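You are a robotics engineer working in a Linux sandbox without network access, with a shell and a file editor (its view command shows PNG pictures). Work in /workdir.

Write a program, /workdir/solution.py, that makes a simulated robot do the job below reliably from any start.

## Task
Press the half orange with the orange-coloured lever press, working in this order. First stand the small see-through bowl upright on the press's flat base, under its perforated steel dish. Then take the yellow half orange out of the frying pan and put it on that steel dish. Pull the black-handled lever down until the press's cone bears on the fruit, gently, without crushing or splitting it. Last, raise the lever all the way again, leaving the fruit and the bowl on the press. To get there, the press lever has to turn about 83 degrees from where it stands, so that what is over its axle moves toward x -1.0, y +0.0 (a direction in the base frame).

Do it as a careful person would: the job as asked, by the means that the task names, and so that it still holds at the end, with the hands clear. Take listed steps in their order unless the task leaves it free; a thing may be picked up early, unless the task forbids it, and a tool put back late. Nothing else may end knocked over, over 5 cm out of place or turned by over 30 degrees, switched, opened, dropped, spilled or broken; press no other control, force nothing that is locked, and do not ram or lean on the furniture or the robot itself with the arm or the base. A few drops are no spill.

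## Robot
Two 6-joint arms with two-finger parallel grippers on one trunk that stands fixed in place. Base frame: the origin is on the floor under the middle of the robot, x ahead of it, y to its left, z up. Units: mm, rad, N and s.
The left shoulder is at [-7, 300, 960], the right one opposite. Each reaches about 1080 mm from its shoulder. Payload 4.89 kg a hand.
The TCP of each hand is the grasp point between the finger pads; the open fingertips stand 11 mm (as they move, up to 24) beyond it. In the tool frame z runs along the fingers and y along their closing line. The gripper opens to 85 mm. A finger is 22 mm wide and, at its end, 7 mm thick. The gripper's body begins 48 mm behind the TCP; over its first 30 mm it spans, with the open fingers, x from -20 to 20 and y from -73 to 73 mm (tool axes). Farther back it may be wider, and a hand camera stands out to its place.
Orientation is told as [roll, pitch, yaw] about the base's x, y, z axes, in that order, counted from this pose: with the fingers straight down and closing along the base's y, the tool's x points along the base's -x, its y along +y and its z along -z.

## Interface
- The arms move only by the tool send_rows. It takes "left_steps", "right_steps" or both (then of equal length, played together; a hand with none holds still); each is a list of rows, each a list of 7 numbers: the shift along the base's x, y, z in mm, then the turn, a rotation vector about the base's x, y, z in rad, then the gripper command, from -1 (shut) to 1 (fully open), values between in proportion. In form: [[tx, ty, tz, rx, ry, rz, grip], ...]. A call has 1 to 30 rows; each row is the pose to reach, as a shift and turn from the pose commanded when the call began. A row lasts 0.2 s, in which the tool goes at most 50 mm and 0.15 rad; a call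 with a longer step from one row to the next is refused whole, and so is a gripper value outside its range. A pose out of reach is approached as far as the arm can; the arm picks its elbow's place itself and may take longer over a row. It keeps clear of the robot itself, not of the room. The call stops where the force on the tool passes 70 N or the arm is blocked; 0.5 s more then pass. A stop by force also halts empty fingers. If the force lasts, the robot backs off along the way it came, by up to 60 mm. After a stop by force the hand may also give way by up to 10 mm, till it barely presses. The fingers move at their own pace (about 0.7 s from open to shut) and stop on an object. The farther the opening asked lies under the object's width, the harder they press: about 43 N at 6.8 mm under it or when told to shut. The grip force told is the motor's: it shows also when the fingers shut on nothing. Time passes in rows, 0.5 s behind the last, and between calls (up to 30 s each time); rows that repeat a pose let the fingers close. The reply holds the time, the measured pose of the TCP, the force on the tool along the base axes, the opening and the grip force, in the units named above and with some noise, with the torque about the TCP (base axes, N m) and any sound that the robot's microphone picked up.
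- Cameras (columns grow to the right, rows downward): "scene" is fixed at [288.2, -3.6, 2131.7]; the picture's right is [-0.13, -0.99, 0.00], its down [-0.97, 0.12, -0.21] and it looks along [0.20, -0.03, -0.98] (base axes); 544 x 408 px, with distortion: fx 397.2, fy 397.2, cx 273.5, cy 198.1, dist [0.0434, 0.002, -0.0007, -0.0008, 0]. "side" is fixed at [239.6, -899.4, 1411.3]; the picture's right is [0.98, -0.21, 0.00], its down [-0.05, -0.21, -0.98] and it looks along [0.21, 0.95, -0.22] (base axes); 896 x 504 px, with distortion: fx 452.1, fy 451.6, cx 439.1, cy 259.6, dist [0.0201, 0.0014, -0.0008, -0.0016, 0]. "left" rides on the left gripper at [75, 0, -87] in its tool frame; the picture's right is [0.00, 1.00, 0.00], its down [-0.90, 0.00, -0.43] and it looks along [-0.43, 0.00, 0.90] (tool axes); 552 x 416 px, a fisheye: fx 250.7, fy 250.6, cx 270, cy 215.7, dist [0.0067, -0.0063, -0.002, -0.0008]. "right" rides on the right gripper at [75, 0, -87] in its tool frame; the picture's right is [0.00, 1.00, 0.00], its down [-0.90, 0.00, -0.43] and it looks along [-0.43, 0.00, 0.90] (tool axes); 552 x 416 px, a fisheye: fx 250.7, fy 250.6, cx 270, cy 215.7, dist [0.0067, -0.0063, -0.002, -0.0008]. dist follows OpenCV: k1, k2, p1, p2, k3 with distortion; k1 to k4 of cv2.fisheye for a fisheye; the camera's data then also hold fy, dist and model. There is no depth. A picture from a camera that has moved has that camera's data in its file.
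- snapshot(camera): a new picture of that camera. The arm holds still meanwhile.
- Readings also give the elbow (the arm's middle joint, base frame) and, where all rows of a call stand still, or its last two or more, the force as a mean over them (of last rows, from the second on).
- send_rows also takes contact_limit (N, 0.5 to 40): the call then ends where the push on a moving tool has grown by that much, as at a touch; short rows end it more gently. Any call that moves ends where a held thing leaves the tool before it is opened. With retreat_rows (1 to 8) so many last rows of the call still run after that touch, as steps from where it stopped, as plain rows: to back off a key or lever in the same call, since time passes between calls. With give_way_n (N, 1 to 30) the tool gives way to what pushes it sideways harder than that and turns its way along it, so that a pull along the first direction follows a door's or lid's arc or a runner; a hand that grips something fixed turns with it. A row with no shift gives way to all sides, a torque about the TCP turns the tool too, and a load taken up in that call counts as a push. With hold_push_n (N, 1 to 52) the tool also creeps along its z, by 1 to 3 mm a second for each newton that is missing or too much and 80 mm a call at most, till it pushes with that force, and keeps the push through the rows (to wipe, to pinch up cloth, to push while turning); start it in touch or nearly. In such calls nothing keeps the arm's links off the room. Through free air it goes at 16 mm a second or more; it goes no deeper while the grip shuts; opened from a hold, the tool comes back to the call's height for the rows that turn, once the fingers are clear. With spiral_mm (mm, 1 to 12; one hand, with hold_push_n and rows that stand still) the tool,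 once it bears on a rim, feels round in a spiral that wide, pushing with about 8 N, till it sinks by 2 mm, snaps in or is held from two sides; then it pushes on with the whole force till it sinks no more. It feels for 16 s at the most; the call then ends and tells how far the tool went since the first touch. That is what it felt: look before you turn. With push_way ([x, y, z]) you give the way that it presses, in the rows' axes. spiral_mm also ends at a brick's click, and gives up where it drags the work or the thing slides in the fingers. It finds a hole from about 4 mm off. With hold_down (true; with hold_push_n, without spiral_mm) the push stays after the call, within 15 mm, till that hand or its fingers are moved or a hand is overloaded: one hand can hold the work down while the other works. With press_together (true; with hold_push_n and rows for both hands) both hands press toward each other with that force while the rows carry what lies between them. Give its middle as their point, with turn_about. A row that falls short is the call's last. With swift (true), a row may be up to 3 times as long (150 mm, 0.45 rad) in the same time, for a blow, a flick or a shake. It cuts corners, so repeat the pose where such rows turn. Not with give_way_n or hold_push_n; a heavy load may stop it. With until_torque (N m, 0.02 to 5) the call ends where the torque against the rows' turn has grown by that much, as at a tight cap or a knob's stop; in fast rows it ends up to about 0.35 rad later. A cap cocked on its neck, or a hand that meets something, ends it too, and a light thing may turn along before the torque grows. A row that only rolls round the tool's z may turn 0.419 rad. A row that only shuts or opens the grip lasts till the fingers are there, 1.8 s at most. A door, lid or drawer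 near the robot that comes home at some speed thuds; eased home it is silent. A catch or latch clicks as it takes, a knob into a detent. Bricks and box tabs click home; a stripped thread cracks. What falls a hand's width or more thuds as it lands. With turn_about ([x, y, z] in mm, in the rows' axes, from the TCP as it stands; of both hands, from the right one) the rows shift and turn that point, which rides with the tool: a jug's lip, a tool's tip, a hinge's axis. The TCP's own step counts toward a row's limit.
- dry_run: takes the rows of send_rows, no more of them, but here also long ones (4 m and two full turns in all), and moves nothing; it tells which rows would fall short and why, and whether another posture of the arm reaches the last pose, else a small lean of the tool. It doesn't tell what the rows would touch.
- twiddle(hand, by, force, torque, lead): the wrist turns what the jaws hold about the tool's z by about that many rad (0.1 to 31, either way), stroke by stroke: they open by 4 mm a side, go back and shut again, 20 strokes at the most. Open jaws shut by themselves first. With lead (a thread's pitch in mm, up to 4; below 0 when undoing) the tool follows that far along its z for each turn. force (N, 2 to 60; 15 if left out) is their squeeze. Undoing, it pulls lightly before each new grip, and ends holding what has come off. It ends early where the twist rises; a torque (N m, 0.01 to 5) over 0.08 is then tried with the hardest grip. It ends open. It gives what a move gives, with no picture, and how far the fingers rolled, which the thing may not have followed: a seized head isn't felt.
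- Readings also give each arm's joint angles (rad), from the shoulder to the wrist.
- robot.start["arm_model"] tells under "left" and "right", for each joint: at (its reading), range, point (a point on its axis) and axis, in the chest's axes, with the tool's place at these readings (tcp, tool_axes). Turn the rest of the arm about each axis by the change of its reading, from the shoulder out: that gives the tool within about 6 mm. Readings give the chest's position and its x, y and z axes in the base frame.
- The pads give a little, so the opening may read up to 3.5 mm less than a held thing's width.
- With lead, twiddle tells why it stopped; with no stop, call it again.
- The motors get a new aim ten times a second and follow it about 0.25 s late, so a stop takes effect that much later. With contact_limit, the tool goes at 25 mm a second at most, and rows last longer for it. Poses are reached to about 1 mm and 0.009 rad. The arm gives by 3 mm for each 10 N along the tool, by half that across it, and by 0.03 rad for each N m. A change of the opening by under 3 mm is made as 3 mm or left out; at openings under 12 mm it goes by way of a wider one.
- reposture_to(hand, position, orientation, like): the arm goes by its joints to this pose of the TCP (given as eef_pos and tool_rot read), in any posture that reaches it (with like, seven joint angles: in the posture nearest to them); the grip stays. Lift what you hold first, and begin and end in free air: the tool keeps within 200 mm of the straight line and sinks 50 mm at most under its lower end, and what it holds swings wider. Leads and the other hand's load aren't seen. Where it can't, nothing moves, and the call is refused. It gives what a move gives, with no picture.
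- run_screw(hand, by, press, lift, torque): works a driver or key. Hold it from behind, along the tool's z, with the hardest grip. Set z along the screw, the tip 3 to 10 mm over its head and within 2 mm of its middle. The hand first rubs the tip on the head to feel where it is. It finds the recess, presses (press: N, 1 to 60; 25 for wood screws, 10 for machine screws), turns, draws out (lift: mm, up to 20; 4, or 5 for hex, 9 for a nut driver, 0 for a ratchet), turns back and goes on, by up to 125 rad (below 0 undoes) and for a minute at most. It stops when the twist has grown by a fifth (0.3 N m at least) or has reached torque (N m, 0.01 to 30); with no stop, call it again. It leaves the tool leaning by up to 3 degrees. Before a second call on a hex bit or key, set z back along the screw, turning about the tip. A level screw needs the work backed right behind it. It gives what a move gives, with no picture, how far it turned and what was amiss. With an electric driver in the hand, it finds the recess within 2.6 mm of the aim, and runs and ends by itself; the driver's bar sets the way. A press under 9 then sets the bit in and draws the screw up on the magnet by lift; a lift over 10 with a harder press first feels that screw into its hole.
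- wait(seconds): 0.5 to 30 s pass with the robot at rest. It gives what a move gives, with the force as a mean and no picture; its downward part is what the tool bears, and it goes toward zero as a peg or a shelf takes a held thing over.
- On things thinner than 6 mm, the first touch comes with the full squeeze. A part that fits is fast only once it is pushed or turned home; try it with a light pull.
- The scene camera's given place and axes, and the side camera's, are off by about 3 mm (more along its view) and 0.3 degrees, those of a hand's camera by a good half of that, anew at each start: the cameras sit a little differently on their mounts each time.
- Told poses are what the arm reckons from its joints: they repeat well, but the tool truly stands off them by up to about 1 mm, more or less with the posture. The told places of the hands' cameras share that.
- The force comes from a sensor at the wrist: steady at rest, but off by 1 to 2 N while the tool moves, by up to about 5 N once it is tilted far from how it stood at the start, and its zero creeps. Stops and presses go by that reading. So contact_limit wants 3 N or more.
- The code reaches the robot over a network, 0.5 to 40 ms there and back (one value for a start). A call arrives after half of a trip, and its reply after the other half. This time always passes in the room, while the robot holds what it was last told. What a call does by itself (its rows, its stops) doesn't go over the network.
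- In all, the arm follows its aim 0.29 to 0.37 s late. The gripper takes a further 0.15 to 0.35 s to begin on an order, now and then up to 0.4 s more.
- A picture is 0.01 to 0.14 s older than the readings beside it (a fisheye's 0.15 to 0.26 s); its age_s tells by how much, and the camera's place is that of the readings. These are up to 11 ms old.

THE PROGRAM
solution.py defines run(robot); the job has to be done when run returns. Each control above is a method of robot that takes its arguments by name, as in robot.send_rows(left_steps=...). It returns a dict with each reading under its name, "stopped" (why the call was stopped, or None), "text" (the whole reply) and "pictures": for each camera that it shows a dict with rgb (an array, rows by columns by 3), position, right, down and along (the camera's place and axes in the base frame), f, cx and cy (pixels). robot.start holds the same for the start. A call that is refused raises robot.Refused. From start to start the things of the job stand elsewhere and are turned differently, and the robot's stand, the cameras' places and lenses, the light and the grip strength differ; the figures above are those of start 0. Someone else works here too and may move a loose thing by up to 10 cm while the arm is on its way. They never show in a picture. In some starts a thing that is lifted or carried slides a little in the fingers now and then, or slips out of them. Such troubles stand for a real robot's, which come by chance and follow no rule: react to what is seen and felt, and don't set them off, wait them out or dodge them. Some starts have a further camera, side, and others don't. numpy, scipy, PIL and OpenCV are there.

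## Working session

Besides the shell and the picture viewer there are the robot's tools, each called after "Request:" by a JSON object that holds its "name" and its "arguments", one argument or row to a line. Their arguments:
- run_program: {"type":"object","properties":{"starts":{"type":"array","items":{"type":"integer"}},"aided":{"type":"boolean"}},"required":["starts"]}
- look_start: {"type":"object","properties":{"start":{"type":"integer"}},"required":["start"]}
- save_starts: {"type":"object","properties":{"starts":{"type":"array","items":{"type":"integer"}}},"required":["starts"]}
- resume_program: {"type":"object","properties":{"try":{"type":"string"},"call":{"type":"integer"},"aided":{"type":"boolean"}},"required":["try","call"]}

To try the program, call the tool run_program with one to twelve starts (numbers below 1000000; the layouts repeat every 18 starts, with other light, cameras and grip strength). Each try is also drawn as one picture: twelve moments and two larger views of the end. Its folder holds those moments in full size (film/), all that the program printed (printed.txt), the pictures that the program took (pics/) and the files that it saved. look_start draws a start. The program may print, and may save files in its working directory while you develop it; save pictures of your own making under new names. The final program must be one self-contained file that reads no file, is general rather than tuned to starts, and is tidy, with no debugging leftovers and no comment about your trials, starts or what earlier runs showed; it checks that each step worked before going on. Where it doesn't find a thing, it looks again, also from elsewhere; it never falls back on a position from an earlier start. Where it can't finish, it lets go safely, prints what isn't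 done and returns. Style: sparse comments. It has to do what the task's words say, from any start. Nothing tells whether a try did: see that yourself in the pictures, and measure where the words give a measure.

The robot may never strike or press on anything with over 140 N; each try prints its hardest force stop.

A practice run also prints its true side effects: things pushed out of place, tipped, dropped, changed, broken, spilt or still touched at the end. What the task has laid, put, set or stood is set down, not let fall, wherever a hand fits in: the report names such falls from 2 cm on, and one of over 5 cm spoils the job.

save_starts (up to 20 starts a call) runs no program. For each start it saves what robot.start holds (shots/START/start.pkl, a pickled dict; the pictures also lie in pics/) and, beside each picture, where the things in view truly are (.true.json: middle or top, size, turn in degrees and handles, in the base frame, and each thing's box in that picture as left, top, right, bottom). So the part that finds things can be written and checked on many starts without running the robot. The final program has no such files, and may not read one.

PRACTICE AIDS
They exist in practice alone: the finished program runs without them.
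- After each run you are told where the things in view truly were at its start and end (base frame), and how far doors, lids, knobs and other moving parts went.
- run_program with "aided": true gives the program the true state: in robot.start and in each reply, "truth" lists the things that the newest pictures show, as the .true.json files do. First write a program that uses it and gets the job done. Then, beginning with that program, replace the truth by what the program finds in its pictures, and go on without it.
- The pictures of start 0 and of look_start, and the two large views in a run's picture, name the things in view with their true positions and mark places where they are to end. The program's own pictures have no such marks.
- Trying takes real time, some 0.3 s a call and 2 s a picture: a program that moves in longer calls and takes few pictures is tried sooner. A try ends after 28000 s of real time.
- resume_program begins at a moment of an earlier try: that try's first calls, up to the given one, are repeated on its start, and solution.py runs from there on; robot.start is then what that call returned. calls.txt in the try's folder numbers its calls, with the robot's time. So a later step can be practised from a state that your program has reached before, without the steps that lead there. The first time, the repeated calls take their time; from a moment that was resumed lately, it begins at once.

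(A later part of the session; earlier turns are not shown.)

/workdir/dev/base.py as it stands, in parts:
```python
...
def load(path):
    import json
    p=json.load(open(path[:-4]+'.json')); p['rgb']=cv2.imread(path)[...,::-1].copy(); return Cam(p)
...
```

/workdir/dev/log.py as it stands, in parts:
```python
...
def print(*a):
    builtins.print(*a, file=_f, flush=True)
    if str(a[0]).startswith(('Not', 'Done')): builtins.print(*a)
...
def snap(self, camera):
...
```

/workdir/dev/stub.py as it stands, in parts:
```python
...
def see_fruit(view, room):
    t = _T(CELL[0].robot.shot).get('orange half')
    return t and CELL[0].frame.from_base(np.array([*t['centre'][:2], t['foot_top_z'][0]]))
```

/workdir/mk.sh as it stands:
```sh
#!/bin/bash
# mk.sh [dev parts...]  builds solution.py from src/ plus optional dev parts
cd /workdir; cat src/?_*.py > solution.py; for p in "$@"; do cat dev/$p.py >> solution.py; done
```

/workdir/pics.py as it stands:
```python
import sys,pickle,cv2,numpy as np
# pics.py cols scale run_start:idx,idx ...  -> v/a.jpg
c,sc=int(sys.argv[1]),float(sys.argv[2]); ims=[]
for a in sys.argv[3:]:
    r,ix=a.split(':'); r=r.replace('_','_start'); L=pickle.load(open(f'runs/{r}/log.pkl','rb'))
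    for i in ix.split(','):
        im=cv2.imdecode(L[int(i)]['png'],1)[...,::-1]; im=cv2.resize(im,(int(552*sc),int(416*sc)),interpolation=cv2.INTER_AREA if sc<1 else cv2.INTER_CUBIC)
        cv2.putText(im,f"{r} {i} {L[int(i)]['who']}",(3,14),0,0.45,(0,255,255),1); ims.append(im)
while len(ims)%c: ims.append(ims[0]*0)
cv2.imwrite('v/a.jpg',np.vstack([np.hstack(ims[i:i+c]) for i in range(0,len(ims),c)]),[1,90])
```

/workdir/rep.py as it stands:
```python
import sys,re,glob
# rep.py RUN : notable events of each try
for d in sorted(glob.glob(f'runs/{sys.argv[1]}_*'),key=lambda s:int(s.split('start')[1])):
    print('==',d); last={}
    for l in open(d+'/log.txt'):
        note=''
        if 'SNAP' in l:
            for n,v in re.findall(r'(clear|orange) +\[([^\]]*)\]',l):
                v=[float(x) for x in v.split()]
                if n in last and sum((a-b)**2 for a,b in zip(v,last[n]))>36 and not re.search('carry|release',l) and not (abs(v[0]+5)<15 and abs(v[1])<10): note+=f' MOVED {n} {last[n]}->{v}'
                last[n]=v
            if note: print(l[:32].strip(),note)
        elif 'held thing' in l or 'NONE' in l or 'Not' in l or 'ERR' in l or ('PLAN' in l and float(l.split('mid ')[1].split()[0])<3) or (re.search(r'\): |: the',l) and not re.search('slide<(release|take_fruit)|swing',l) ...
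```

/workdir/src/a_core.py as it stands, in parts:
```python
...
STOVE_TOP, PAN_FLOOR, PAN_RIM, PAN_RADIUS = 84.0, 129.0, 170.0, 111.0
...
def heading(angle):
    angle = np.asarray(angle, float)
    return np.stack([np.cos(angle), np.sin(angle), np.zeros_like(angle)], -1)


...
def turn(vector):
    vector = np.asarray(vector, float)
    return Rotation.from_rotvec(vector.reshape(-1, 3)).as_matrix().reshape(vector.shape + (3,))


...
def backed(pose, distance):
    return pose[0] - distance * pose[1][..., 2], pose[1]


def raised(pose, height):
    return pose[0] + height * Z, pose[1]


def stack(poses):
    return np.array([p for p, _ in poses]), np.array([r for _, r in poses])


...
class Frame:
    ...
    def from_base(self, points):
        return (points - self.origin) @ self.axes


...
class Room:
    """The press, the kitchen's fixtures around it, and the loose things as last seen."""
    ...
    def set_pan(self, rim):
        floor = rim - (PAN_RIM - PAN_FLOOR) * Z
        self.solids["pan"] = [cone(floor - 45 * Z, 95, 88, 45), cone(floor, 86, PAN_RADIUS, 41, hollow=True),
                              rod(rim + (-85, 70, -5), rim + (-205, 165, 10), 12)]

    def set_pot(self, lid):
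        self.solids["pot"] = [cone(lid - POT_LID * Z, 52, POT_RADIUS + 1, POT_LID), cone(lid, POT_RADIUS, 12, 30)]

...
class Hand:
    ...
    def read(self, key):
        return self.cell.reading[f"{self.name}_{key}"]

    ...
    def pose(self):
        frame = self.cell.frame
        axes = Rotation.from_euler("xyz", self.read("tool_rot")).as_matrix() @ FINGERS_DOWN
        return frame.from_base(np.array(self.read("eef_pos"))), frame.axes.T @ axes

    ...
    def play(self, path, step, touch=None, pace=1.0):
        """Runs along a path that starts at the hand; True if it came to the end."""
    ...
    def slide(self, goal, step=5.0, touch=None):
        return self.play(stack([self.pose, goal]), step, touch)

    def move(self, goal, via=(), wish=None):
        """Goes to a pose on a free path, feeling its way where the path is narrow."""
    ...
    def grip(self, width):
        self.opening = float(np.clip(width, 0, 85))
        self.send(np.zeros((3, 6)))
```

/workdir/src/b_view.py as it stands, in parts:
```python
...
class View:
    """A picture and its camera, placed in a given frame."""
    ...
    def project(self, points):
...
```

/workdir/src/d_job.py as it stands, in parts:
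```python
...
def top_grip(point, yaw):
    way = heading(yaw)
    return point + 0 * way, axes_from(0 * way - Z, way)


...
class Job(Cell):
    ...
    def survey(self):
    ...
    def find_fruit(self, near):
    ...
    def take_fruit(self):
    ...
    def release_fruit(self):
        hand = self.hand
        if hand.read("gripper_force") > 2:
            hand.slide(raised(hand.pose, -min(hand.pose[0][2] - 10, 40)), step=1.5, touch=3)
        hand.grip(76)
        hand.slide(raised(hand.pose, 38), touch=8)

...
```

View /workdir/v/a.jpg

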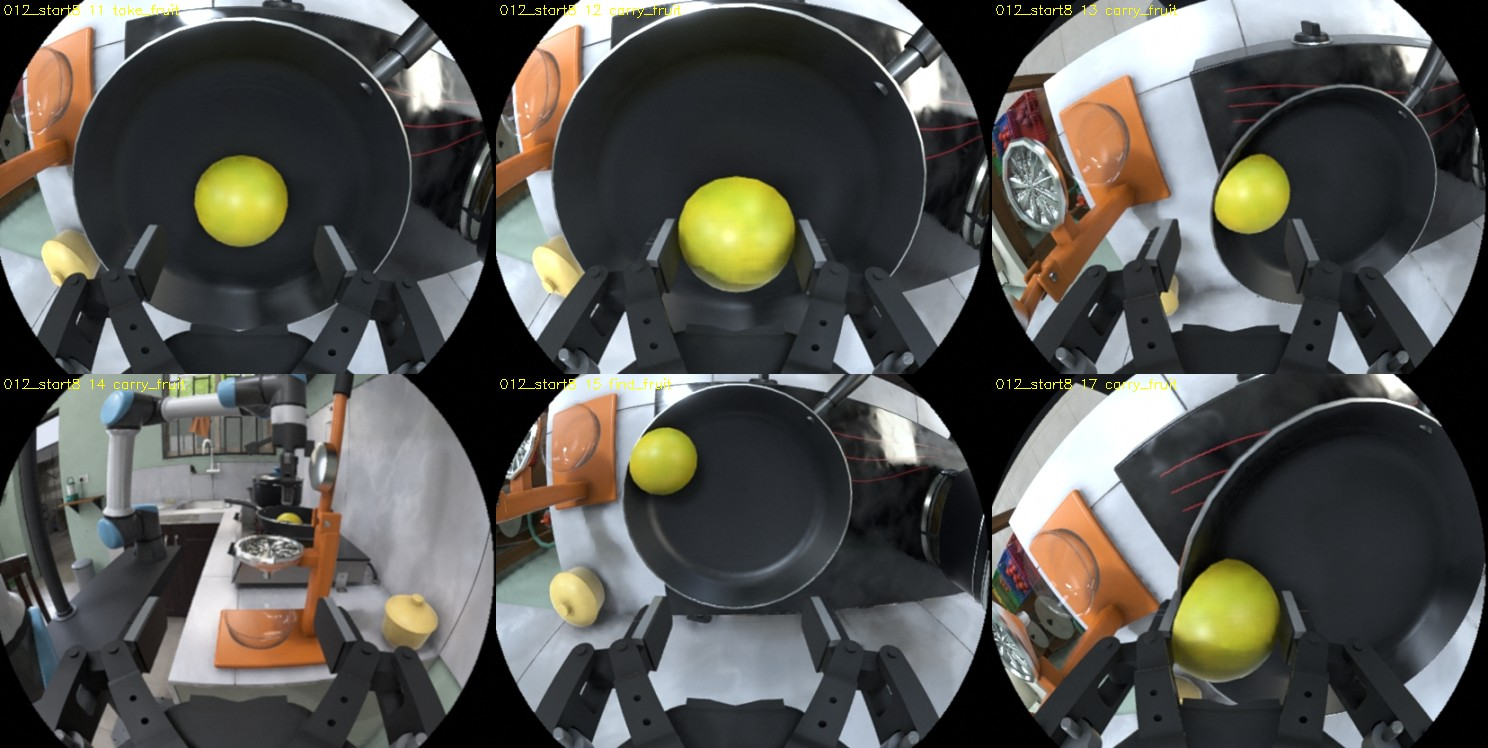

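```bash
cd /workdir; for d in runs/011_* runs/012_*; do echo -n "${d#runs/}: "; grep -E "slide<release_bowl" $d/log.txt | sed -E 's/.* ([0-9.]+) *\] w ([0-9.]+).*/z\1 w\2/' | tr '\n' ' '; grep -E "SNAP.*release_bowl" $d/log.txt | grep -oE "\] t[0-9]+" | head -1 | tr '\n' ' ';  grep -E "(carry|release)_fruit|pinch" $d/log.txt | grep -v SNAP | sed -E 's/.* w ([0-9.]+) ([0-9.]+) .*/\1:\2/' | head -7 | tr '\n' ' '; echo; done; sed -n 18,33p runs/012_start8/log.txt | cut -c1-130; cut -c1-200 runs/006_start4/printed.txt | grep -v STOP
```

```text
011_start1: z55. w6.0 ] t5 64.8:9.9 64.8:8.7 64.8:7.6 64.8:8.2 64.8:8.5 64.8:7.9 76.0:0.1 
011_start2: z55.9 w6.7 ] t4 64.7:8.6 64.7:8.2 64.7:8.2 64.7:8.6 64.7:8.6 64.7:8.3 76.4:0.1 
011_start3: z55.1 w6.8 ] t4 64.4:11.3 64.4:10.4 64.4:10.5 64.4:10.7 64.4:11.1 64.4:11.1 76.4:0.0 
011_start4: z54.8 w7.2 ] t5 64.8:8.5 64.8:7.8 64.8:7.4 64.8:8.0 64.8:7.8 64.8:7.4 76.0:0.0 
011_start5: z54.6 w7.6 ] t4 65.4:7.1 69.9:0.2 65.0:8.7 65.0:8.1 65.0:8.8 65.0:8.5 65.0:8.7 
011_start6: z55.6 w8.1 ] t0 64.8:10.3 62.5:0.1 76.2:0.1 76.2:0.0 64.8:11.2 64.4:9.8 62.5:0.0 
012_start10: z55. w5.6 ] t4 64.7:7.9 64.7:7.6 64.7:7.5 64.7:7.3 64.7:7.9 64.7:7.8 76.4:0.1 
012_start11: z55.1 w7.6 ] t4 65.2:6.8 68.8:0.0 64.8:9.6 64.8:8.2 64.8:8.7 64.8:8.9 64.8:8.3 
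012_start12: z54.5 w5.6 ] t5 64.8:9.0 64.8:8.6 64.8:8.4 64.8:8.5 64.8:8.6 64.8:8.5 76.0:0.0 
012_start13: z54. w6.0 ] t5 64.8:7.8 64.8:7.8 64.8:7.4 64.8:7.9 64.8:7.4 64.8:6.7 76.5:0.0 
012_start14: z54.2 w5.5 ] t5 65.1:7.2 69.6:0.2 65.1:7.9 64.8:7.0 64.8:7.8 64.8:7.5 64.8:7.5 
012_start15: z54.8 w5.9 ] t5 64.7:7.3 69.6:0.1 64.7:9.8 64.7:8.3 64.7:8.6 64.7:9.0 64.7:9.0 
012_start16: z55.6 w6.3 ] t4 65.1:7.2 69.6:0.1 64.8:10.7 64.4:10.1 64.4:10.0 64.4:10.3 64.4:9.6 
012_start17: z55.7 w5.4 ] t4 64.9:9.2 64.9:8.0 64.9:8.1 64.9:7.9 64.9:8.1 64.9:8.0 76.2:0.0 
012_start21: z48.8 w7.0 z54.5 w8.2 ] t4 64.7:10.6 64.4:9.3 64.4:9.1 64.4:8.7 64.4:8.9 64.4:9.4 76.0:0.1 
012_start7: z55.2 w7.9 ] t4 65.2:7.7 64.8:6.3 64.8:7.6 64.8:7.0 64.8:7.2 64.8:6.7 76.3:0.0 
012_start8: z59.5 w5.6 ] t6 65.3:8.2 64.8:7.4 64.8:7.0 62.1:0.0 76.0:0.1 76.0:0.0 62.4:0.3 
012_start9: z54.8 w8.0 ] t4 64.9:9.5 64.9:8.3 64.9:8.5 64.9:8.3 64.9:8.1 64.9:8.2 76.0:0.0 
  SNAP 4 left take_bowl clear  [179.  61.  23.] t0 orange [110. 275. 145.] t0 95.0
 25 l take_bowl<place_bowl 11 [230.8  91.   42.7] w 38.4 0.1 F [ 0.1  0.3 -0.2] 
 27 l grip<take_bowl<place_bowl 3 [231.3  90.9  44.6] w 6.8 29.5 F [-0.  -0.   1.7] 
 29 l slide<carry_bowl<place_bowl 6 [231.2  91.2  64.8] w 6.8 28.8 F [ 0.4  0.3 -1.5] 
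  SNAP 5 left carry_bowl clear  [181.  64.  40.] t5 orange [110. 275. 145.] t0 95.0
  PLAN [-95.2  28.6  73. ] 15.0 mid 19.9 len 1125 top 244 1.4s
 32 l move<carry_bowl<place_bowl 4 [228.5  96.3  92. ] w 6.8 28.8 F [ 0.5  0.3 -1.1] 
 34 l move<carry_bowl<place_bowl 7 [222.4  95.6 158.8] w 6.8 29.2 F [ 0.2 -0.1 -1.3] 
 45 l move<carry_bowl<place_bowl 29 [ 29.2 122.9 229.7] w 6.0 28.0 F [ 0.5 -0.3 -0.7] 
 51 l move<carry_bowl<place_bowl 29 [-152.7   37.9  120.6] w 5.6 27.1 F [ 0.7  0.3 -0.6] 
 56 l move<carry_bowl<place_bowl 19 [-140.    35.5   99.2] w 5.6 27.6 F [-0.4  0.3 -0.5] 
 58 l move<carry_bowl<place_bowl 10 [-95.8  28.8  72.8] w 5.6 27.7 F [-0.5  0.7 -0.9] 
  SNAP 6 left carry_bowl clear  [-38.   9.  53.] t5 orange [110. 275. 145.] t0 95.0
  SNAP 7 right carry_bowl clear  [-38.   9.  53.] t5 orange [110. 275. 145.] t0 95.0
 62 l slide<carry_bowl<place_bowl 12 [-67.9  19.5  60.4] w 5.6 27.5 F [-0.9  0.7  0.3] 
 63 l slide<release_bowl<place_bowl 14 [-68.6  20.2  59.5] w 5.6 27.6 F [0.1 0.7 0. ] : the force on the tool changed by as much
0 62 0 (z1004.7 w71.2 f0.7 Fz0.7 o989 t0) (z1006.3 w71.2 f0.1 Fz-0.3 o989 t0) (z1006.8 w64.8 f7.7 Fz0.9 o989 t0) (z1018.4 w64.8 f7.2 Fz-1.2 o1001 t0) (z1018.3 w64.8 f7.9 Fz-1.3 o1000 t0) (z1018.3 w64.
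0 59 0 (z1004.8 w71.2 f0.0 Fz0.8 o989 t0) (z1005.7 w71.2 f0.1 Fz0.4 o989 t0) (z1007.2 w63.6 f17.8 Fz2.3 o989 t0) (z1017.9 w63.6 f17.7 Fz-1.6 o1000 t0) (z1017.9 w63.6 f17.7 Fz-1.6 o1000 t0) (z1017.9 w6
0 50 0 (z1004.6 w71.2 f0.3 Fz0.7 o989 t0) (z1006.3 w71.2 f0.1 Fz0.1 o989 t0) (z1007.7 w61.2 f39.6 Fz2.6 o989 t0) (z1016.7 w61.2 f37.3 Fz-1.2 o998 t0) (z1016.7 w61.2 f37.9 Fz-1.1 o998 t0) (z1016.7 w61.
0 0 0 (z1004.8 w71.2 f0.4 Fz0.5 o989 t0) (z1005.9 w71.2 f0.1 Fz-0.0 o989 t0) (z1008.0 w60.8 f39.6 Fz3.5 o989 t0) (z1016.8 w60.8 f38.7 Fz-1.4 o998 t0) (z1016.7 w60.8 f38.6 Fz-1.3 o998 t0) (z1016.7 w60.
0 62 2 (z1004.9 w71.2 f0.0 Fz0.5 o989 t0) (z1007.9 w71.2 f0.0 Fz-0.3 o989 t0) (z1009.1 w63.6 f3.9 Fz0.7 o989 t0) (z1018.3 w63.6 f3.3 Fz-1.5 o998 t0) (z1018.2 w63.6 f3.1 Fz-1.1 o998 t0) (z1018.2 w63.6 
0 59 2 (z1004.6 w71.2 f0.1 Fz0.4 o989 t0) (z1007.9 w71.2 f0.1 Fz-0.6 o989 t0) (z1008.3 w62.3 f10.4 Fz-0.1 o989 t0) (z1018.6 w62.3 f10.3 Fz-1.1 o999 t0) (z1018.6 w62.3 f10.2 Fz-1.2 o999 t0) (z1018.6 w6
0 0 2 (z1005.1 w71.2 f0.1 Fz0.1 o989 t0) (z1008.3 w71.2 f0.0 Fz-0.5 o989 t0) (z1009.1 w60.4 f36.7 Fz1.5 o989 t0) (z1018.1 w60.4 f36.6 Fz-1.7 o998 t0) (z1018.0 w60.4 f36.2 Fz-1.7 o998 t0) (z1018.0 w60.
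0.17 61 0 (z1006.7 w71.2 f0.4 Fz0.6 o989 t0) (z1007.5 w71.2 f0.1 Fz-0.4 o989 t0) (z1008.9 w62.9 f6.3 Fz2.0 o989 t0) (z1019.3 w62.9 f5.4 Fz-1.7 o999 t0) (z1019.3 w62.9 f5.3 Fz-1.6 o999 t0) (z1019.2 w62
0.6 61 0 (z1008.0 w71.2 f0.5 Fz1.0 o989 t0) (z1009.6 w71.2 f0.0 Fz0.3 o989 t0) (z1010.7 w60.8 f8.0 Fz1.8 o989 t0) (z1021.3 w60.8 f8.1 Fz-1.3 o1000 t0) (z1021.4 w60.8 f7.6 Fz-1.2 o1000 t0) (z1021.3 w60
```

```bash
cd /workdir; cat > dev/e1.py <<'EOF'
def run(robot):
    j = Job(robot); j.survey(); h = j.hand; C = np.array([110, 277, 0.])
    d = heading(np.radians(180))
    h.grip(0)
    R = top_grip(C, np.radians(90))[1]
    out = []
    for r in (0, 60, 70, 76, 82, 88, 94, 100):
        h.move((C + r * d + 215 * Z, R)); h.slide((C + r * d + (165 if r < 70 else 195) * Z, R), touch=3); h.slide((C + r * d + 140 * Z, R), step=1.5, touch=3)
        out.append((r, round(h.pose[0][2] - 24, 1))); h.slide(raised(h.pose, 45))
    print('Done profile (tip centre r, z)', out)
EOF
sed -i 's/for r in (0, 60/for r in (55/' dev/e1.py; ./mk.sh log stub e1
```

```text
(no output)
```

Request:
{"name": "run_program", "arguments": {
  "starts": [8],
  "aided": true
}}

```text
start 8: the program ran to its end; ended at 94 s after 37 calls; force stops 0; side effects: none; picture: runs/013_start8/film.png
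truly, at the start (base frame, mm): clear bowl middle [719.0, -5.0, 883.0], turned -7.0 degrees; press foot top [485.0, -110.0, 874.0], turned -90.0 degrees; orange half middle [600.0, 165.0, 1005.0], turned 0.0 degrees; press dish top [490.0, -110.0, 1032.0], turned -90.0 degrees; press lever middle [577.0, -110.0, 1221.0], turned to 95.0 degrees (shut 0.0, open 95.0); ginger root middle [613.0, -239.0, 1574.0], turned 60.0 degrees; steel plate middle [650.0, -250.0, 1570.0], turned 0.0 degrees; yellow-rimmed sieve middle [650.0, -284.0, 1610.0], turned -90.0 degrees
truly, at the end (base frame, mm): clear bowl middle [719.0, -5.0, 883.0], turned -7.0 degrees; press foot top [485.0, -110.0, 874.0], turned -90.0 degrees; orange half middle [599.0, 165.0, 1005.0], turned 0.0 degrees; press dish top [490.0, -110.0, 1032.0], turned -90.0 degrees; press lever middle [577.0, -110.0, 1221.0], turned to 95.0 degrees (shut 0.0, open 95.0); frying pan middle [541.0, 212.0, 1016.0], turned 141.0 degrees; right stove knob middle [425.0, 205.0, 911.0], turned to 0.0 degrees (shut 0.0, open 160.0); citrus press middle [505.0, -110.0, 976.0], turned -90.0 degrees; salt bowl lid middle [772.0, -145.0, 939.0], turned 0.0 degrees; salt bowl middle [772.0, -145.0, 891.0], turned 0.0 degrees; glass pot lid middle [605.0, 592.0, 1123.0], turned 0.0 degrees; black pot middle [605.0, 592.0, 1044.0], turned 55.0 degrees
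truly, parts that move: press lever turns from 0 (shut) to 95 (open) degrees: 95 at the start, 95 to 95 on the way, 95 at the end; right stove knob turns from 0 (shut) to 160 (open) degrees: 0 at the start, 0 to 0 on the way, 0 at the end
Done profile (tip centre r, z) [(55, np.float64(128.8)), (70, np.float64(128.8)), (76, np.float64(128.8)), (82, np.float64(128.8)), (88, np.float64(132.1)), (94, np.float64(151.4)), (100, np.float64(161.7))]
```

```bash
cd /workdir; cat > dev/e2.py <<'EOF'
def run(robot):
    j = Job(robot); j.survey(); h = j.hand; C = np.array([110, 277, 0.])
    j.find_fruit(np.array([110, 277, PAN_FLOOR])); assert j.take_fruit()
    del j.room.solids['fruit']
    p, r = h.pose; d = -r[:, 0]; depth = p[2] - PAN_FLOOR
    tilt = np.radians(25); R = turn(tilt * np.cross(d, Z)) @ r
    def at(rad, up): return C + rad * d + (PAN_FLOOR + 34 * np.sin(tilt) + up) * Z - depth * R[:, 2], R
    h.play(stack([h.pose, raised(h.pose, 8), at(40, 4), at(60, 2)]), 5, touch=6); j.snap('left')
    h.slide(at(85, 2), step=1.5, touch=3); j.snap('left')
    h.slide(raised(h.pose, -6), step=1, touch=3); j.snap('left')
    h.grip(69); j.snap('left')
    h.slide(backed(h.pose, -9), step=1, touch=3); j.snap('left')
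    for w in (65.5, 62.5): h.grip(w); 
    j.snap('left')
    h.play(stack([h.pose, (h.pose[0] + 6 * Z - 8 * d, R), (p + 20 * Z, r)]), 5, touch=6); j.snap('left')
    for i in range(24):
        h.slide((p + 20 * Z + (35 if i % 2 else -35) * X, r), step=10); j.snap('left')
        if h.read('gripper_force') < 2: break
    j.release_fruit(); j.snap('left')
EOF
./mk.sh log stub e2
```

```text
(no output)
```

Request:
{"name": "run_program", "arguments": {
  "starts": [8],
  "aided": true
}}

```text
start 8: the program ran to its end; ended at 115 s after 81 calls; force stops 0; side effects: none; picture: runs/014_start8/film.png
truly, at the start (base frame, mm): clear bowl middle [719.0, -5.0, 883.0], turned -7.0 degrees; press foot top [485.0, -110.0, 874.0], turned -90.0 degrees; orange half middle [600.0, 165.0, 1005.0], turned 0.0 degrees; press dish top [490.0, -110.0, 1032.0], turned -90.0 degrees; press lever middle [577.0, -110.0, 1221.0], turned to 95.0 degrees (shut 0.0, open 95.0); ginger root middle [613.0, -239.0, 1574.0], turned 60.0 degrees; steel plate middle [650.0, -250.0, 1570.0], turned 0.0 degrees; yellow-rimmed sieve middle [650.0, -284.0, 1610.0], turned -90.0 degrees
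truly, at the end (base frame, mm): clear bowl middle [719.0, -5.0, 883.0], turned -7.0 degrees; press foot top [485.0, -110.0, 874.0], turned -90.0 degrees; orange half middle [634.0, 164.0, 1005.0], turned 0.0 degrees; press dish top [490.0, -110.0, 1032.0], turned -90.0 degrees; press lever middle [577.0, -110.0, 1221.0], turned to 95.0 degrees (shut 0.0, open 95.0); frying pan middle [550.0, 210.0, 1016.0], turned 142.0 degrees; right stove knob middle [425.0, 205.0, 911.0], turned to 0.0 degrees (shut 0.0, open 160.0); citrus press middle [505.0, -110.0, 976.0], turned -90.0 degrees; salt bowl lid middle [772.0, -145.0, 939.0], turned 0.0 degrees; salt bowl middle [772.0, -145.0, 891.0], turned 0.0 degrees; black pot middle [605.0, 592.0, 1044.0], turned 55.0 degrees; glass pot lid middle [605.0, 592.0, 1123.0], turned 0.0 degrees
truly, parts that move: press lever turns from 0 (shut) to 95 (open) degrees: 95 at the start, 95 to 95 on the way, 95 at the end; right stove knob turns from 0 (shut) to 160 (open) degrees: 0 at the start, 0 to 0 on the way, 0 at the end
```

```bash
cd /workdir; tail -n +16 runs/014_start8/log.txt | sed -E 's/clear +\[[^]]*\] t[0-9]+//; s/<_run_code//' | cut -c1-125 | head -70
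```

```text
 22 l slide<take_fruit 21 [110.5 274.9 143. ] w 76.3 0.2 F [-0.1  0.   1.1] ): the force on the tool changed by as muc
 23 l slide<take_fruit 2 [109.8 275.6 144.9] w 76.3 0.2 F [ 0.5 -0.1  0. ] 
 26 l grip<pinch<take_fruit 3 [110.1 275.2 146.4] w 65.3 8.0 F [-0.2  0.9  2.1] 
 32 l _run_code 26 [162.8 277.  159.9] w 64.8 7.9 F [-0.7  0.6 -1.4] 
  SNAP 4 left run  orange [163. 277. 159.] t25 95.0
 36 l slide 18 [186.5 277.1 162. ] w 64.8 7.4 F [-0.6  0.8 -0.1] ): the force on the tool changed by as muc
  SNAP 5 left run  orange [186. 277. 160.] t30 95.0
 37 l slide 8 [186.2 277.1 161.8] w 64.8 7.3 F [-1.2  0.7 -0.4] : the force on the tool changed by as much
  SNAP 6 left run  orange [186. 277. 160.] t30 95.0
 39 l grip 3 [186.2 277.1 161.8] w 69.2 0.1 F [-0.8  0.7 -0.4] 
  SNAP 7 left run  orange [186. 277. 160.] t30 95.0
 42 l slide 11 [189.7 276.9 154. ] w 69.2 0.0 F [-0.2  1.2  0. ] 
  SNAP 8 left run  orange [186. 277. 160.] t30 95.0
 43 l grip 3 [190.3 277.8 154.3] w 66.8 3.1 F [-0.9  0.7  0.3] 
 45 l grip 3 [190.2 277.3 154.5] w 65.3 8.4 F [-1.1  1.1  2. ] 
  SNAP 9 left run  orange [186. 277. 160.] t29 95.0
 51 l _run_code 26 [110.2 275.5 166.1] w 65.3 8.4 F [ 0.8  0.7 -1.5] 
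  SNAP 10 left run  orange [109. 275. 172.] t3 95.0
 52 l slide 5 [ 74.9 274.8 166.4] w 65.3 8.5 F [ 0.9  0.8 -1.2] 
  SNAP 11 left run  orange [ 74. 274. 171.] t4 95.0
 55 l slide 9 [145.3 275.2 166. ] w 65.3 8.6 F [ 0.1  0.4 -1. ] 
  SNAP 12 left run  orange [144. 274. 171.] t5 95.0
 57 l slide 9 [ 75.4 275.6 166.7] w 65.3 8.5 F [ 0.7  0.2 -1.1] 
  SNAP 13 left run  orange [ 74. 275. 172.] t4 95.0
 60 l slide 8 [144.5 275.1 166. ] w 65.3 8.4 F [ 0.2 -0.2 -0.8] 
  SNAP 14 left run  orange [143. 274. 171.] t5 95.0
 62 l slide 8 [ 75.5 274.4 166.8] w 65.3 8.3 F [ 0.2  0.7 -1.6] 
  SNAP 15 left run  orange [ 74. 274. 172.] t4 95.0
 64 l slide 8 [144.9 276.  165.8] w 65.3 8.4 F [-0.1  0.6 -1.1] 
  SNAP 16 left run  orange [143. 275. 171.] t4 95.0
 66 l slide 8 [ 74.9 274.6 167.2] w 65.3 8.5 F [ 0.6  0.8 -1.3] 
  SNAP 17 left run  orange [ 74. 274. 172.] t4 95.0
 69 l slide 9 [144.9 275.5 166. ] w 65.3 8.4 F [-0.2  0.4 -0.9] 
  SNAP 18 left run  orange [143. 275. 171.] t4 95.0
 71 l slide 8 [ 76.  275.2 166.8] w 65.3 8.2 F [ 0.1  0.4 -1.1] 
  SNAP 19 left run  orange [ 75. 274. 172.] t5 95.0
 74 l slide 8 [144.1 275.5 165.9] w 65.3 8.4 F [-0.7  0.4 -1.1] 
  SNAP 20 left run  orange [143. 275. 171.] t5 95.0
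 76 l slide 8 [ 75.6 274.8 166.7] w 65.3 8.6 F [ 0.3  0.2 -1.3] 
  SNAP 21 left run  orange [ 74. 274. 172.] t4 95.0
 78 l slide 8 [145.2 275.7 165.5] w 65.3 8.7 F [-0.4  0.3 -1.1] 
  SNAP 22 left run  orange [144. 275. 171.] t4 95.0
 81 l slide 9 [ 74.9 274.9 167.1] w 65.3 8.4 F [ 0.4  0.2 -0.9] 
  SNAP 23 left run  orange [ 74. 274. 172.] t5 95.0
 83 l slide 9 [145.2 275.3 166.2] w 65.3 8.8 F [-0.4  0.3 -1.9] 
  SNAP 24 left run  orange [144. 274. 171.] t4 95.0
 86 l slide 9 [ 75.4 274.8 166.2] w 65.3 8.1 F [ 0.8  0.5 -1.1] 
  SNAP 25 left run  orange [ 74. 274. 171.] t5 95.0
 88 l slide 8 [145.1 275.5 166.7] w 65.3 8.8 F [ 0.1  0.8 -1.1] 
  SNAP 26 left run  orange [143. 274. 172.] t4 95.0
 90 l slide 9 [ 75.1 274.8 166.2] w 65.3 9.0 F [ 0.6  0.6 -1.2] 
  SNAP 27 left run  orange [ 74. 274. 171.] t4 95.0
 93 l slide 9 [145.1 275.4 166.8] w 65.3 9.0 F [ 0.   0.6 -1.2] 
  SNAP 28 left run  orange [144. 274. 172.] t5 95.0
 96 l slide 9 [ 75.1 275.4 166.1] w 65.3 8.7 F [ 1.4  0.7 -1.1] 
  SNAP 29 left run  orange [ 74. 275. 171.] t4 95.0
 98 l slide 9 [144.8 275.2 166.4] w 65.3 8.6 F [-0.2  0.6 -0.7] 
  SNAP 30 left run  orange [143. 274. 171.] t4 95.0
 100 l slide 8 [ 75.3 275.1 166.4] w 65.3 8.4 F [ 0.7  0.6 -0.7] 
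  SNAP 31 left run  orange [ 74. 274. 171.] t5 95.0
 103 l slide 8 [145.3 275.2 166.6] w 65.3 8.5 F [ 0.3  0.8 -1.2] 
  SNAP 32 left run  orange [144. 274. 171.] t4 95.0
 105 l slide 9 [ 74.9 275.  166. ] w 65.3 9.1 F [ 0.8  0.1 -0.7] 
  SNAP 33 left run  orange [ 73. 274. 171.] t5 95.0
 108 l slide 9 [145.4 275.1 166. ] w 65.3 8.2 F [-0.1  0.2 -0.8] 
  SNAP 34 left run  orange [144. 274. 171.] t4 95.0
 111 l slide<release_fruit 28 [145.  275.5 146.7] w 65.3 8.9 F [0.2 0.4 0.7] ): the force on the tool changed by as muc
 113 l grip<release_fruit 3 [145.  275.5 146.7] w 76.3 0.1 F [0.1 0.5 0.2] 
 115 l slide<release_fruit 9 [144.8 275.3 184.5] w 76.3 0.1 F [ 0.1  0.3 -0.9] 
  SNAP 35 left run  orange [144. 274. 145.] t0 95.0
```

```bash
cd /workdir; python3 - <<'EOF'
import pickle
L=pickle.load(open('runs/014_start8/log.pkl','rb'))
print([(i,l['truth'].get('frying pan',{}).get('centre')) for i,l in enumerate(L[:12])])
EOF
sed -i 's/for i in range(24)/for i in range(14)/; s/h.slide((p + 20 \* Z + (35 if i % 2 else -35) \* X, r), step=10)/h.slide((p + 90 * Z + (35 if i % 2 else -35) * X, r), step=14)/; s/    j.release_fruit()/    h.slide((p + 20 * Z, r)); j.release_fruit()/; s/h.slide(at(85, 2), step=1.5, touch=3)/h.slide(at(72, 2), step=1.5, touch=3)/' dev/e2.py; ./mk.sh log stub e2
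```

```text
[(0, None), (1, [542.0, 212.0, 1016.0]), (2, [542.0, 212.0, 1016.0]), (3, [542.0, 212.0, 1016.0]), (4, [542.0, 212.0, 1016.0]), (5, [549.0, 210.0, 1016.0]), (6, [549.0, 210.0, 1016.0]), (7, [549.0, 210.0, 1016.0]), (8, [549.0, 210.0, 1016.0]), (9, [550.0, 210.0, 1016.0]), (10, [550.0, 210.0, 1016.0]), (11, [550.0, 210.0, 1016.0])]
```

Request:
{"name": "run_program", "arguments": {
  "starts": [8],
  "aided": true
}}

```text
start 8: the program ran to its end; ended at 59 s after 35 calls; force stops 0; side effects: none; picture: runs/015_start8/film.png
truly, at the start (base frame, mm): clear bowl middle [719.0, -5.0, 883.0], turned -7.0 degrees; press foot top [485.0, -110.0, 874.0], turned -90.0 degrees; orange half middle [600.0, 165.0, 1005.0], turned 0.0 degrees; press dish top [490.0, -110.0, 1032.0], turned -90.0 degrees; press lever middle [577.0, -110.0, 1221.0], turned to 95.0 degrees (shut 0.0, open 95.0); ginger root middle [613.0, -239.0, 1574.0], turned 60.0 degrees; steel plate middle [650.0, -250.0, 1570.0], turned 0.0 degrees; yellow-rimmed sieve middle [650.0, -284.0, 1610.0], turned -90.0 degrees
truly, at the end (base frame, mm): clear bowl middle [719.0, -5.0, 883.0], turned -7.0 degrees; press foot top [485.0, -110.0, 874.0], turned -90.0 degrees; orange half middle [633.0, 166.0, 1005.0], turned 2.0 degrees; press dish top [490.0, -110.0, 1032.0], turned -90.0 degrees; press lever middle [577.0, -110.0, 1221.0], turned to 95.0 degrees (shut 0.0, open 95.0); frying pan middle [543.0, 210.0, 1016.0], turned 141.0 degrees; right stove knob middle [425.0, 205.0, 911.0], turned to 0.0 degrees (shut 0.0, open 160.0); citrus press middle [505.0, -110.0, 976.0], turned -90.0 degrees; salt bowl lid middle [772.0, -145.0, 939.0], turned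 0.0 degrees; salt bowl middle [772.0, -145.0, 891.0], turned 0.0 degrees; black pot middle [605.0, 592.0, 1044.0], turned 55.0 degrees; glass pot lid middle [605.0, 592.0, 1123.0], turned 0.0 degrees
truly, parts that move: press lever turns from 0 (shut) to 95 (open) degrees: 95 at the start, 95 to 95 on the way, 95 at the end; right stove knob turns from 0 (shut) to 160 (open) degrees: 0 at the start, 0 to 0 on the way, 0 at the end
```

```bash
cd /workdir; tail -n +19 runs/015_start8/log.txt | sed -E 's/clear +\[[^]]*\] t[0-9]+//; s/<_run_code//; s/left run//' | cut -c1-100 | head -70;python3 - <<'EOF'
import pickle
L=pickle.load(open('runs/015_start8/log.pkl','rb'))
print([(i,l['truth'].get('frying pan',{}).get('centre')) for i,l in enumerate(L[:12])])
EOF
```

```text
 32 l _run_code 26 [162.1 276.5 159.9] w 64.8 7.9 F [-0.8  0.6 -1.4] 
  SNAP 4   orange [163. 276. 159.] t25 95.0
 34 l slide 10 [175.5 277.2 160.9] w 64.8 7.5 F [-0.4  0.8 -1. ] 
  SNAP 5   orange [176. 277. 160.] t25 95.0
 36 l slide 8 [175.6 277.3 158.1] w 64.8 7.5 F [-1.   1.2 -0.2] : the force on the tool changed by a
  SNAP 6   orange [176. 277. 157.] t23 95.0
 38 l grip 3 [175.5 277.3 158.1] w 69.2 0.0 F [-0.6  1.  -0.5] 
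  SNAP 7   orange [162. 277. 145.] t0 95.0
 41 l slide 11 [179.3 277.5 150.4] w 69.2 0.1 F [0.1 0.1 0.1] 
  SNAP 8   orange [162. 277. 145.] t0 95.0
 42 l grip 3 [179.3 277.4 150.4] w 65.3 0.0 F [ 0.2  0.2 -0. ] 
 43 l grip 3 [179.3 277.4 150.4] w 62.4 0.1 F [0.2 0.2 0.1] 
  SNAP 9   orange [162. 277. 145.] t0 95.0
 49 l _run_code 25 [109.5 275.3 166.7] w 62.4 0.1 F [ 0.5 -0.2  0.1] 
  SNAP 10   orange [143. 276. 145.] t0 95.0
 51 l slide 7 [ 74.9 274.7 236.2] w 62.4 0.0 F [ 0.9  0.5 -0.6] 
  SNAP 11   orange [143. 276. 145.] t0 95.0
 55 l slide 17 [109.6 275.5 166.9] w 62.4 0.0 F [-0.3  0.5  0. ] 
 57 l grip<release_fruit 3 [109.6 275.5 166.9] w 76.3 0.2 F [-0.3  0.5 -0.1] 
 59 l slide<release_fruit 9 [109.8 275.2 204.4] w 76.3 0.0 F [-0.1  0.3 -0.7] 
  SNAP 12   orange [143. 276. 145.] t0 95.0
[(0, None), (1, [542.0, 212.0, 1016.0]), (2, [542.0, 212.0, 1016.0]), (3, [542.0, 212.0, 1016.0]), (4, [543.0, 210.0, 1016.0]), (5, [543.0, 210.0, 1016.0]), (6, [543.0, 210.0, 1016.0]), (7, [543.0, 210.0, 1016.0]), (8, [543.0, 210.0, 1016.0]), (9, [543.0, 210.0, 1016.0]), (10, [543.0, 210.0, 1016.0]), (11, [543.0, 210.0, 1016.0])]
```

```bash
cd /workdir; sed -i 's/h.slide(at(72, 2)/h.slide(at(80, 2)/' dev/e2.py; ./mk.sh log stub e2
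```

```text
(no output)
```

Request:
{"name": "run_program", "arguments": {
  "starts": [8],
  "aided": true
}}

```text
start 8: the program ran to its end; ended at 90 s after 62 calls; force stops 0; side effects: none; picture: runs/016_start8/film.png
truly, at the start (base frame, mm): clear bowl middle [719.0, -5.0, 883.0], turned -7.0 degrees; press foot top [485.0, -110.0, 874.0], turned -90.0 degrees; orange half middle [600.0, 165.0, 1005.0], turned 0.0 degrees; press dish top [490.0, -110.0, 1032.0], turned -90.0 degrees; press lever middle [577.0, -110.0, 1221.0], turned to 95.0 degrees (shut 0.0, open 95.0); ginger root middle [613.0, -239.0, 1574.0], turned 60.0 degrees; steel plate middle [650.0, -250.0, 1570.0], turned 0.0 degrees; yellow-rimmed sieve middle [650.0, -284.0, 1610.0], turned -90.0 degrees
truly, at the end (base frame, mm): clear bowl middle [719.0, -5.0, 883.0], turned -7.0 degrees; press foot top [485.0, -110.0, 874.0], turned -90.0 degrees; orange half middle [598.0, 166.0, 1005.0], turned -1.0 degrees; press dish top [490.0, -110.0, 1032.0], turned -90.0 degrees; press lever middle [577.0, -110.0, 1221.0], turned to 95.0 degrees (shut 0.0, open 95.0); frying pan middle [545.0, 210.0, 1016.0], turned 141.0 degrees; right stove knob middle [425.0, 205.0, 911.0], turned to 0.0 degrees (shut 0.0, open 160.0); citrus press middle [505.0, -110.0, 976.0], turned -90.0 degrees; salt bowl lid middle [772.0, -145.0, 939.0], turned 0.0 degrees; salt bowl middle [772.0, -145.0, 891.0], turned 0.0 degrees; black pot middle [605.0, 592.0, 1044.0], turned 55.0 degrees; glass pot lid middle [605.0, 592.0, 1123.0], turned 0.0 degrees
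truly, parts that move: press lever turns from 0 (shut) to 95 (open) degrees: 95 at the start, 95 to 95 on the way, 95 at the end; right stove knob turns from 0 (shut) to 160 (open) degrees: 0 at the start, 0 to 0 on the way, 0 at the end
```

```bash
cd /workdir; tail -n +21 runs/016_start8/log.txt | sed -E 's/clear +\[[^]]*\] t[0-9]+//; s/<_run_code//; s/left run//' | cut -c1-100 | head -70
```

```text
 35 l slide 14 [181.8 277.  161.6] w 64.8 7.5 F [-1.5  0.9  0. ] 
  SNAP 5   orange [182. 277. 160.] t30 95.0
 36 l slide 8 [181.5 277.  161.4] w 64.8 7.6 F [-1.2  1.1 -0.5] : the force on the tool changed by a
  SNAP 6   orange [181. 277. 160.] t29 95.0
 38 l grip 3 [181.5 277.  161.4] w 69.2 0.1 F [-0.7  0.9 -0.7] 
  SNAP 7   orange [181. 277. 160.] t29 95.0
 41 l slide 11 [185.6 277.5 153.5] w 69.2 0.1 F [-0.1  0.5  0.3] 
  SNAP 8   orange [181. 277. 160.] t29 95.0
 42 l grip 3 [186.1 276.8 153.8] w 66.8 3.2 F [-0.6  1.   0.3] 
 44 l grip 3 [185.7 276.8 154.1] w 65.3 8.4 F [-0.5  1.   2. ] 
  SNAP 9   orange [181. 277. 160.] t29 95.0
 50 l _run_code 26 [110.3 275.  165.7] w 65.3 8.4 F [ 0.5  0.3 -1. ] 
  SNAP 10   orange [109. 275. 172.] t3 95.0
 52 l slide 7 [ 74.9 275.5 236.2] w 65.3 8.2 F [ 0.1  0.2 -1.7] 
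  SNAP 11   orange [ 73. 276. 243.] t2 95.0
 54 l slide 6 [144.5 275.5 236.8] w 65.3 8.0 F [-0.7  0.6 -1. ] 
  SNAP 12   orange [143. 275. 243.] t3 95.0
 55 l slide 6 [ 74.3 275.  235.8] w 65.3 8.5 F [ 0.3  0.2 -1.3] 
  SNAP 13   orange [ 73. 276. 241.] t4 95.0
 58 l slide 7 [145.3 275.9 236.8] w 65.3 8.8 F [-0.6  0.2 -1.1] 
  SNAP 14   orange [144. 277. 242.] t4 95.0
 60 l slide 7 [ 74.8 275.2 236.2] w 65.3 8.4 F [ 0.2  0.4 -1.2] 
  SNAP 15   orange [ 73. 276. 242.] t3 95.0
 62 l slide 7 [144.3 275.  236.6] w 65.3 8.5 F [-0.3  0.6 -1.1] 
  SNAP 16   orange [143. 276. 242.] t4 95.0
 64 l slide 6 [ 75.1 275.6 236.3] w 65.3 8.8 F [ 0.5  0.7 -1.2] 
  SNAP 17   orange [ 74. 276. 242.] t4 95.0
 66 l slide 6 [145.  275.6 236.4] w 65.3 9.1 F [ 0.   0.7 -0.7] 
  SNAP 18   orange [144. 276. 242.] t4 95.0
 68 l slide 7 [ 74.3 274.9 236.3] w 65.3 8.7 F [ 0.7  0.4 -0.8] 
  SNAP 19   orange [ 73. 276. 242.] t3 95.0
 70 l slide 7 [144.8 275.5 236.9] w 65.3 8.7 F [ 0.3  0.2 -0.9] 
  SNAP 20   orange [143. 276. 242.] t4 95.0
 72 l slide 7 [ 75.2 275.  236. ] w 65.3 8.8 F [ 0.5  0.1 -1.1] 
  SNAP 21   orange [ 74. 276. 241.] t4 95.0
 74 l slide 6 [145.2 275.2 236.3] w 65.3 9.2 F [ 0.  -0.1 -0.8] 
  SNAP 22   orange [144. 276. 242.] t4 95.0
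 76 l slide 7 [ 74.5 275.8 236.2] w 65.3 8.7 F [ 0.7  0.4 -1.2] 
  SNAP 23   orange [ 73. 276. 242.] t3 95.0
 78 l slide 7 [145.1 275.3 236.2] w 65.3 8.9 F [ 0.1  0.5 -0.9] 
  SNAP 24   orange [143. 276. 242.] t4 95.0
 82 l slide 17 [108.9 274.8 166.5] w 65.3 8.9 F [ 0.5  0.2 -0.8] 
 86 l slide<release_fruit 28 [109.4 275.1 146.7] w 65.3 8.7 F [0.1 0.5 0.8] ): the force on the tool
 88 l grip<release_fruit 3 [109.4 275.1 146.7] w 76.3 0.0 F [0.2 0.8 0.4] 
 90 l slide<release_fruit 9 [109.6 275.  184.5] w 76.3 0.1 F [ 0.   0.5 -0.5] 
  SNAP 25   orange [108. 276. 145.] t0 95.0
```

```bash
cd /workdir
cat > dev/data.py <<'EOF'
import sys,glob,pickle,json,time,os
for f in sorted(glob.glob('/workdir/src/?_*.py')): exec(compile(open(f).read(),f,'exec'))
np.set_printoptions(suppress=True,precision=1,linewidth=200)
def runs(pat='01[12]'):
    return sorted(glob.glob(f'/workdir/runs/{pat}_start*'),key=lambda s:(s.split('/')[-1][:3],int(s.split('start')[1])))
def entries(d):
    L=pickle.load(open(d+'/log.pkl','rb')); dish=[l['truth']['press dish']['top'] for l in L if 'press dish' in l['truth']][0]; fr=Frame([*dish[:2],860]); out=[]
    for i,l in enumerate(L):
        if 'png' not in l: continue
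        p=dict(l['pic'],rgb=cv2.imdecode(l['png'],1)); l['picture']=p; l['view']=View(p,fr); l['true_frame']=fr; l['tag']=d.split('/')[-1].replace('start','')+f':{i}'
        T=l['truth']; b=T.get('clear bowl'); o=T.get('orange half')
        l['bowl']=b and fr.from_base(np.array(b['centre'])+23.5*Z); l['btilt']=b and b['tilt']
        l['fruit']=o and fr.from_base(np.array([*o['centre'][:2],o['foot_top_z'][0]])); l['ftilt']=o and o['tilt']; out.append(l)
    return out
def start_pics(d):
    out=[]
    for f in sorted(glob.glob(d+'/pics/000_*.png')):
        p=json.load(open(f[:-4]+'.json')); p['rgb']=cv2.imread(f)[...,::-1].copy(); p['name']=f[:-4].split('_')[-1]; out.append(p)
    return out
def room0():
    r=Room(); r.set_pan(np.array([110,277,170.])); r.set_pot(np.array([281,-35,67.])); return r
def rect(v,c,half=90,step=0.7,img=None):
    a=np.arange(-half,half,step); P=np.stack(np.meshgrid(a,-a,[0.]),-1)[:,:,0]+c; uv=v.project(P).astype(np.float32)
    return cv2.remap(v.rgb if img is None else img,uv[...,0],uv[...,1],cv2.INTER_CUBIC)
def sheet(ims,c,out='/workdir/v/a.jpg'):
    ims=list(ims)
    while len(ims)%c: ims.append(ims[0]*0)
    cv2.imwrite(out,np.vstack([np.hstack(ims[i:i+c]) for i in range(0,len(ims),c)])[...,::-1],[1,92])
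def label(im,t):
    im=np.ascontiguousarray(im); cv2.putText(im,t,(2,12),0,0.4,(255,255,0),1); return im
EOF
cd dev; python3 - <<'EOF'
from data import *
ims=[]
for d in runs()[::3]:
    E=[l for l in entries(d) if l['bowl'] is not None]
    sel=[l for l in E if l['who']=='find_bowl']; tk=[l for l in E if l['who']=='take_bowl']
    for l in (E[1],sel[0],tk[-1],sel[-1],E[-2],E[-1]): ims.append(label(rect(l['view'],l['bowl']),l['tag']+' '+l['camera']))
sheet(ims,6)
EOF
```

```text
(no output)
```

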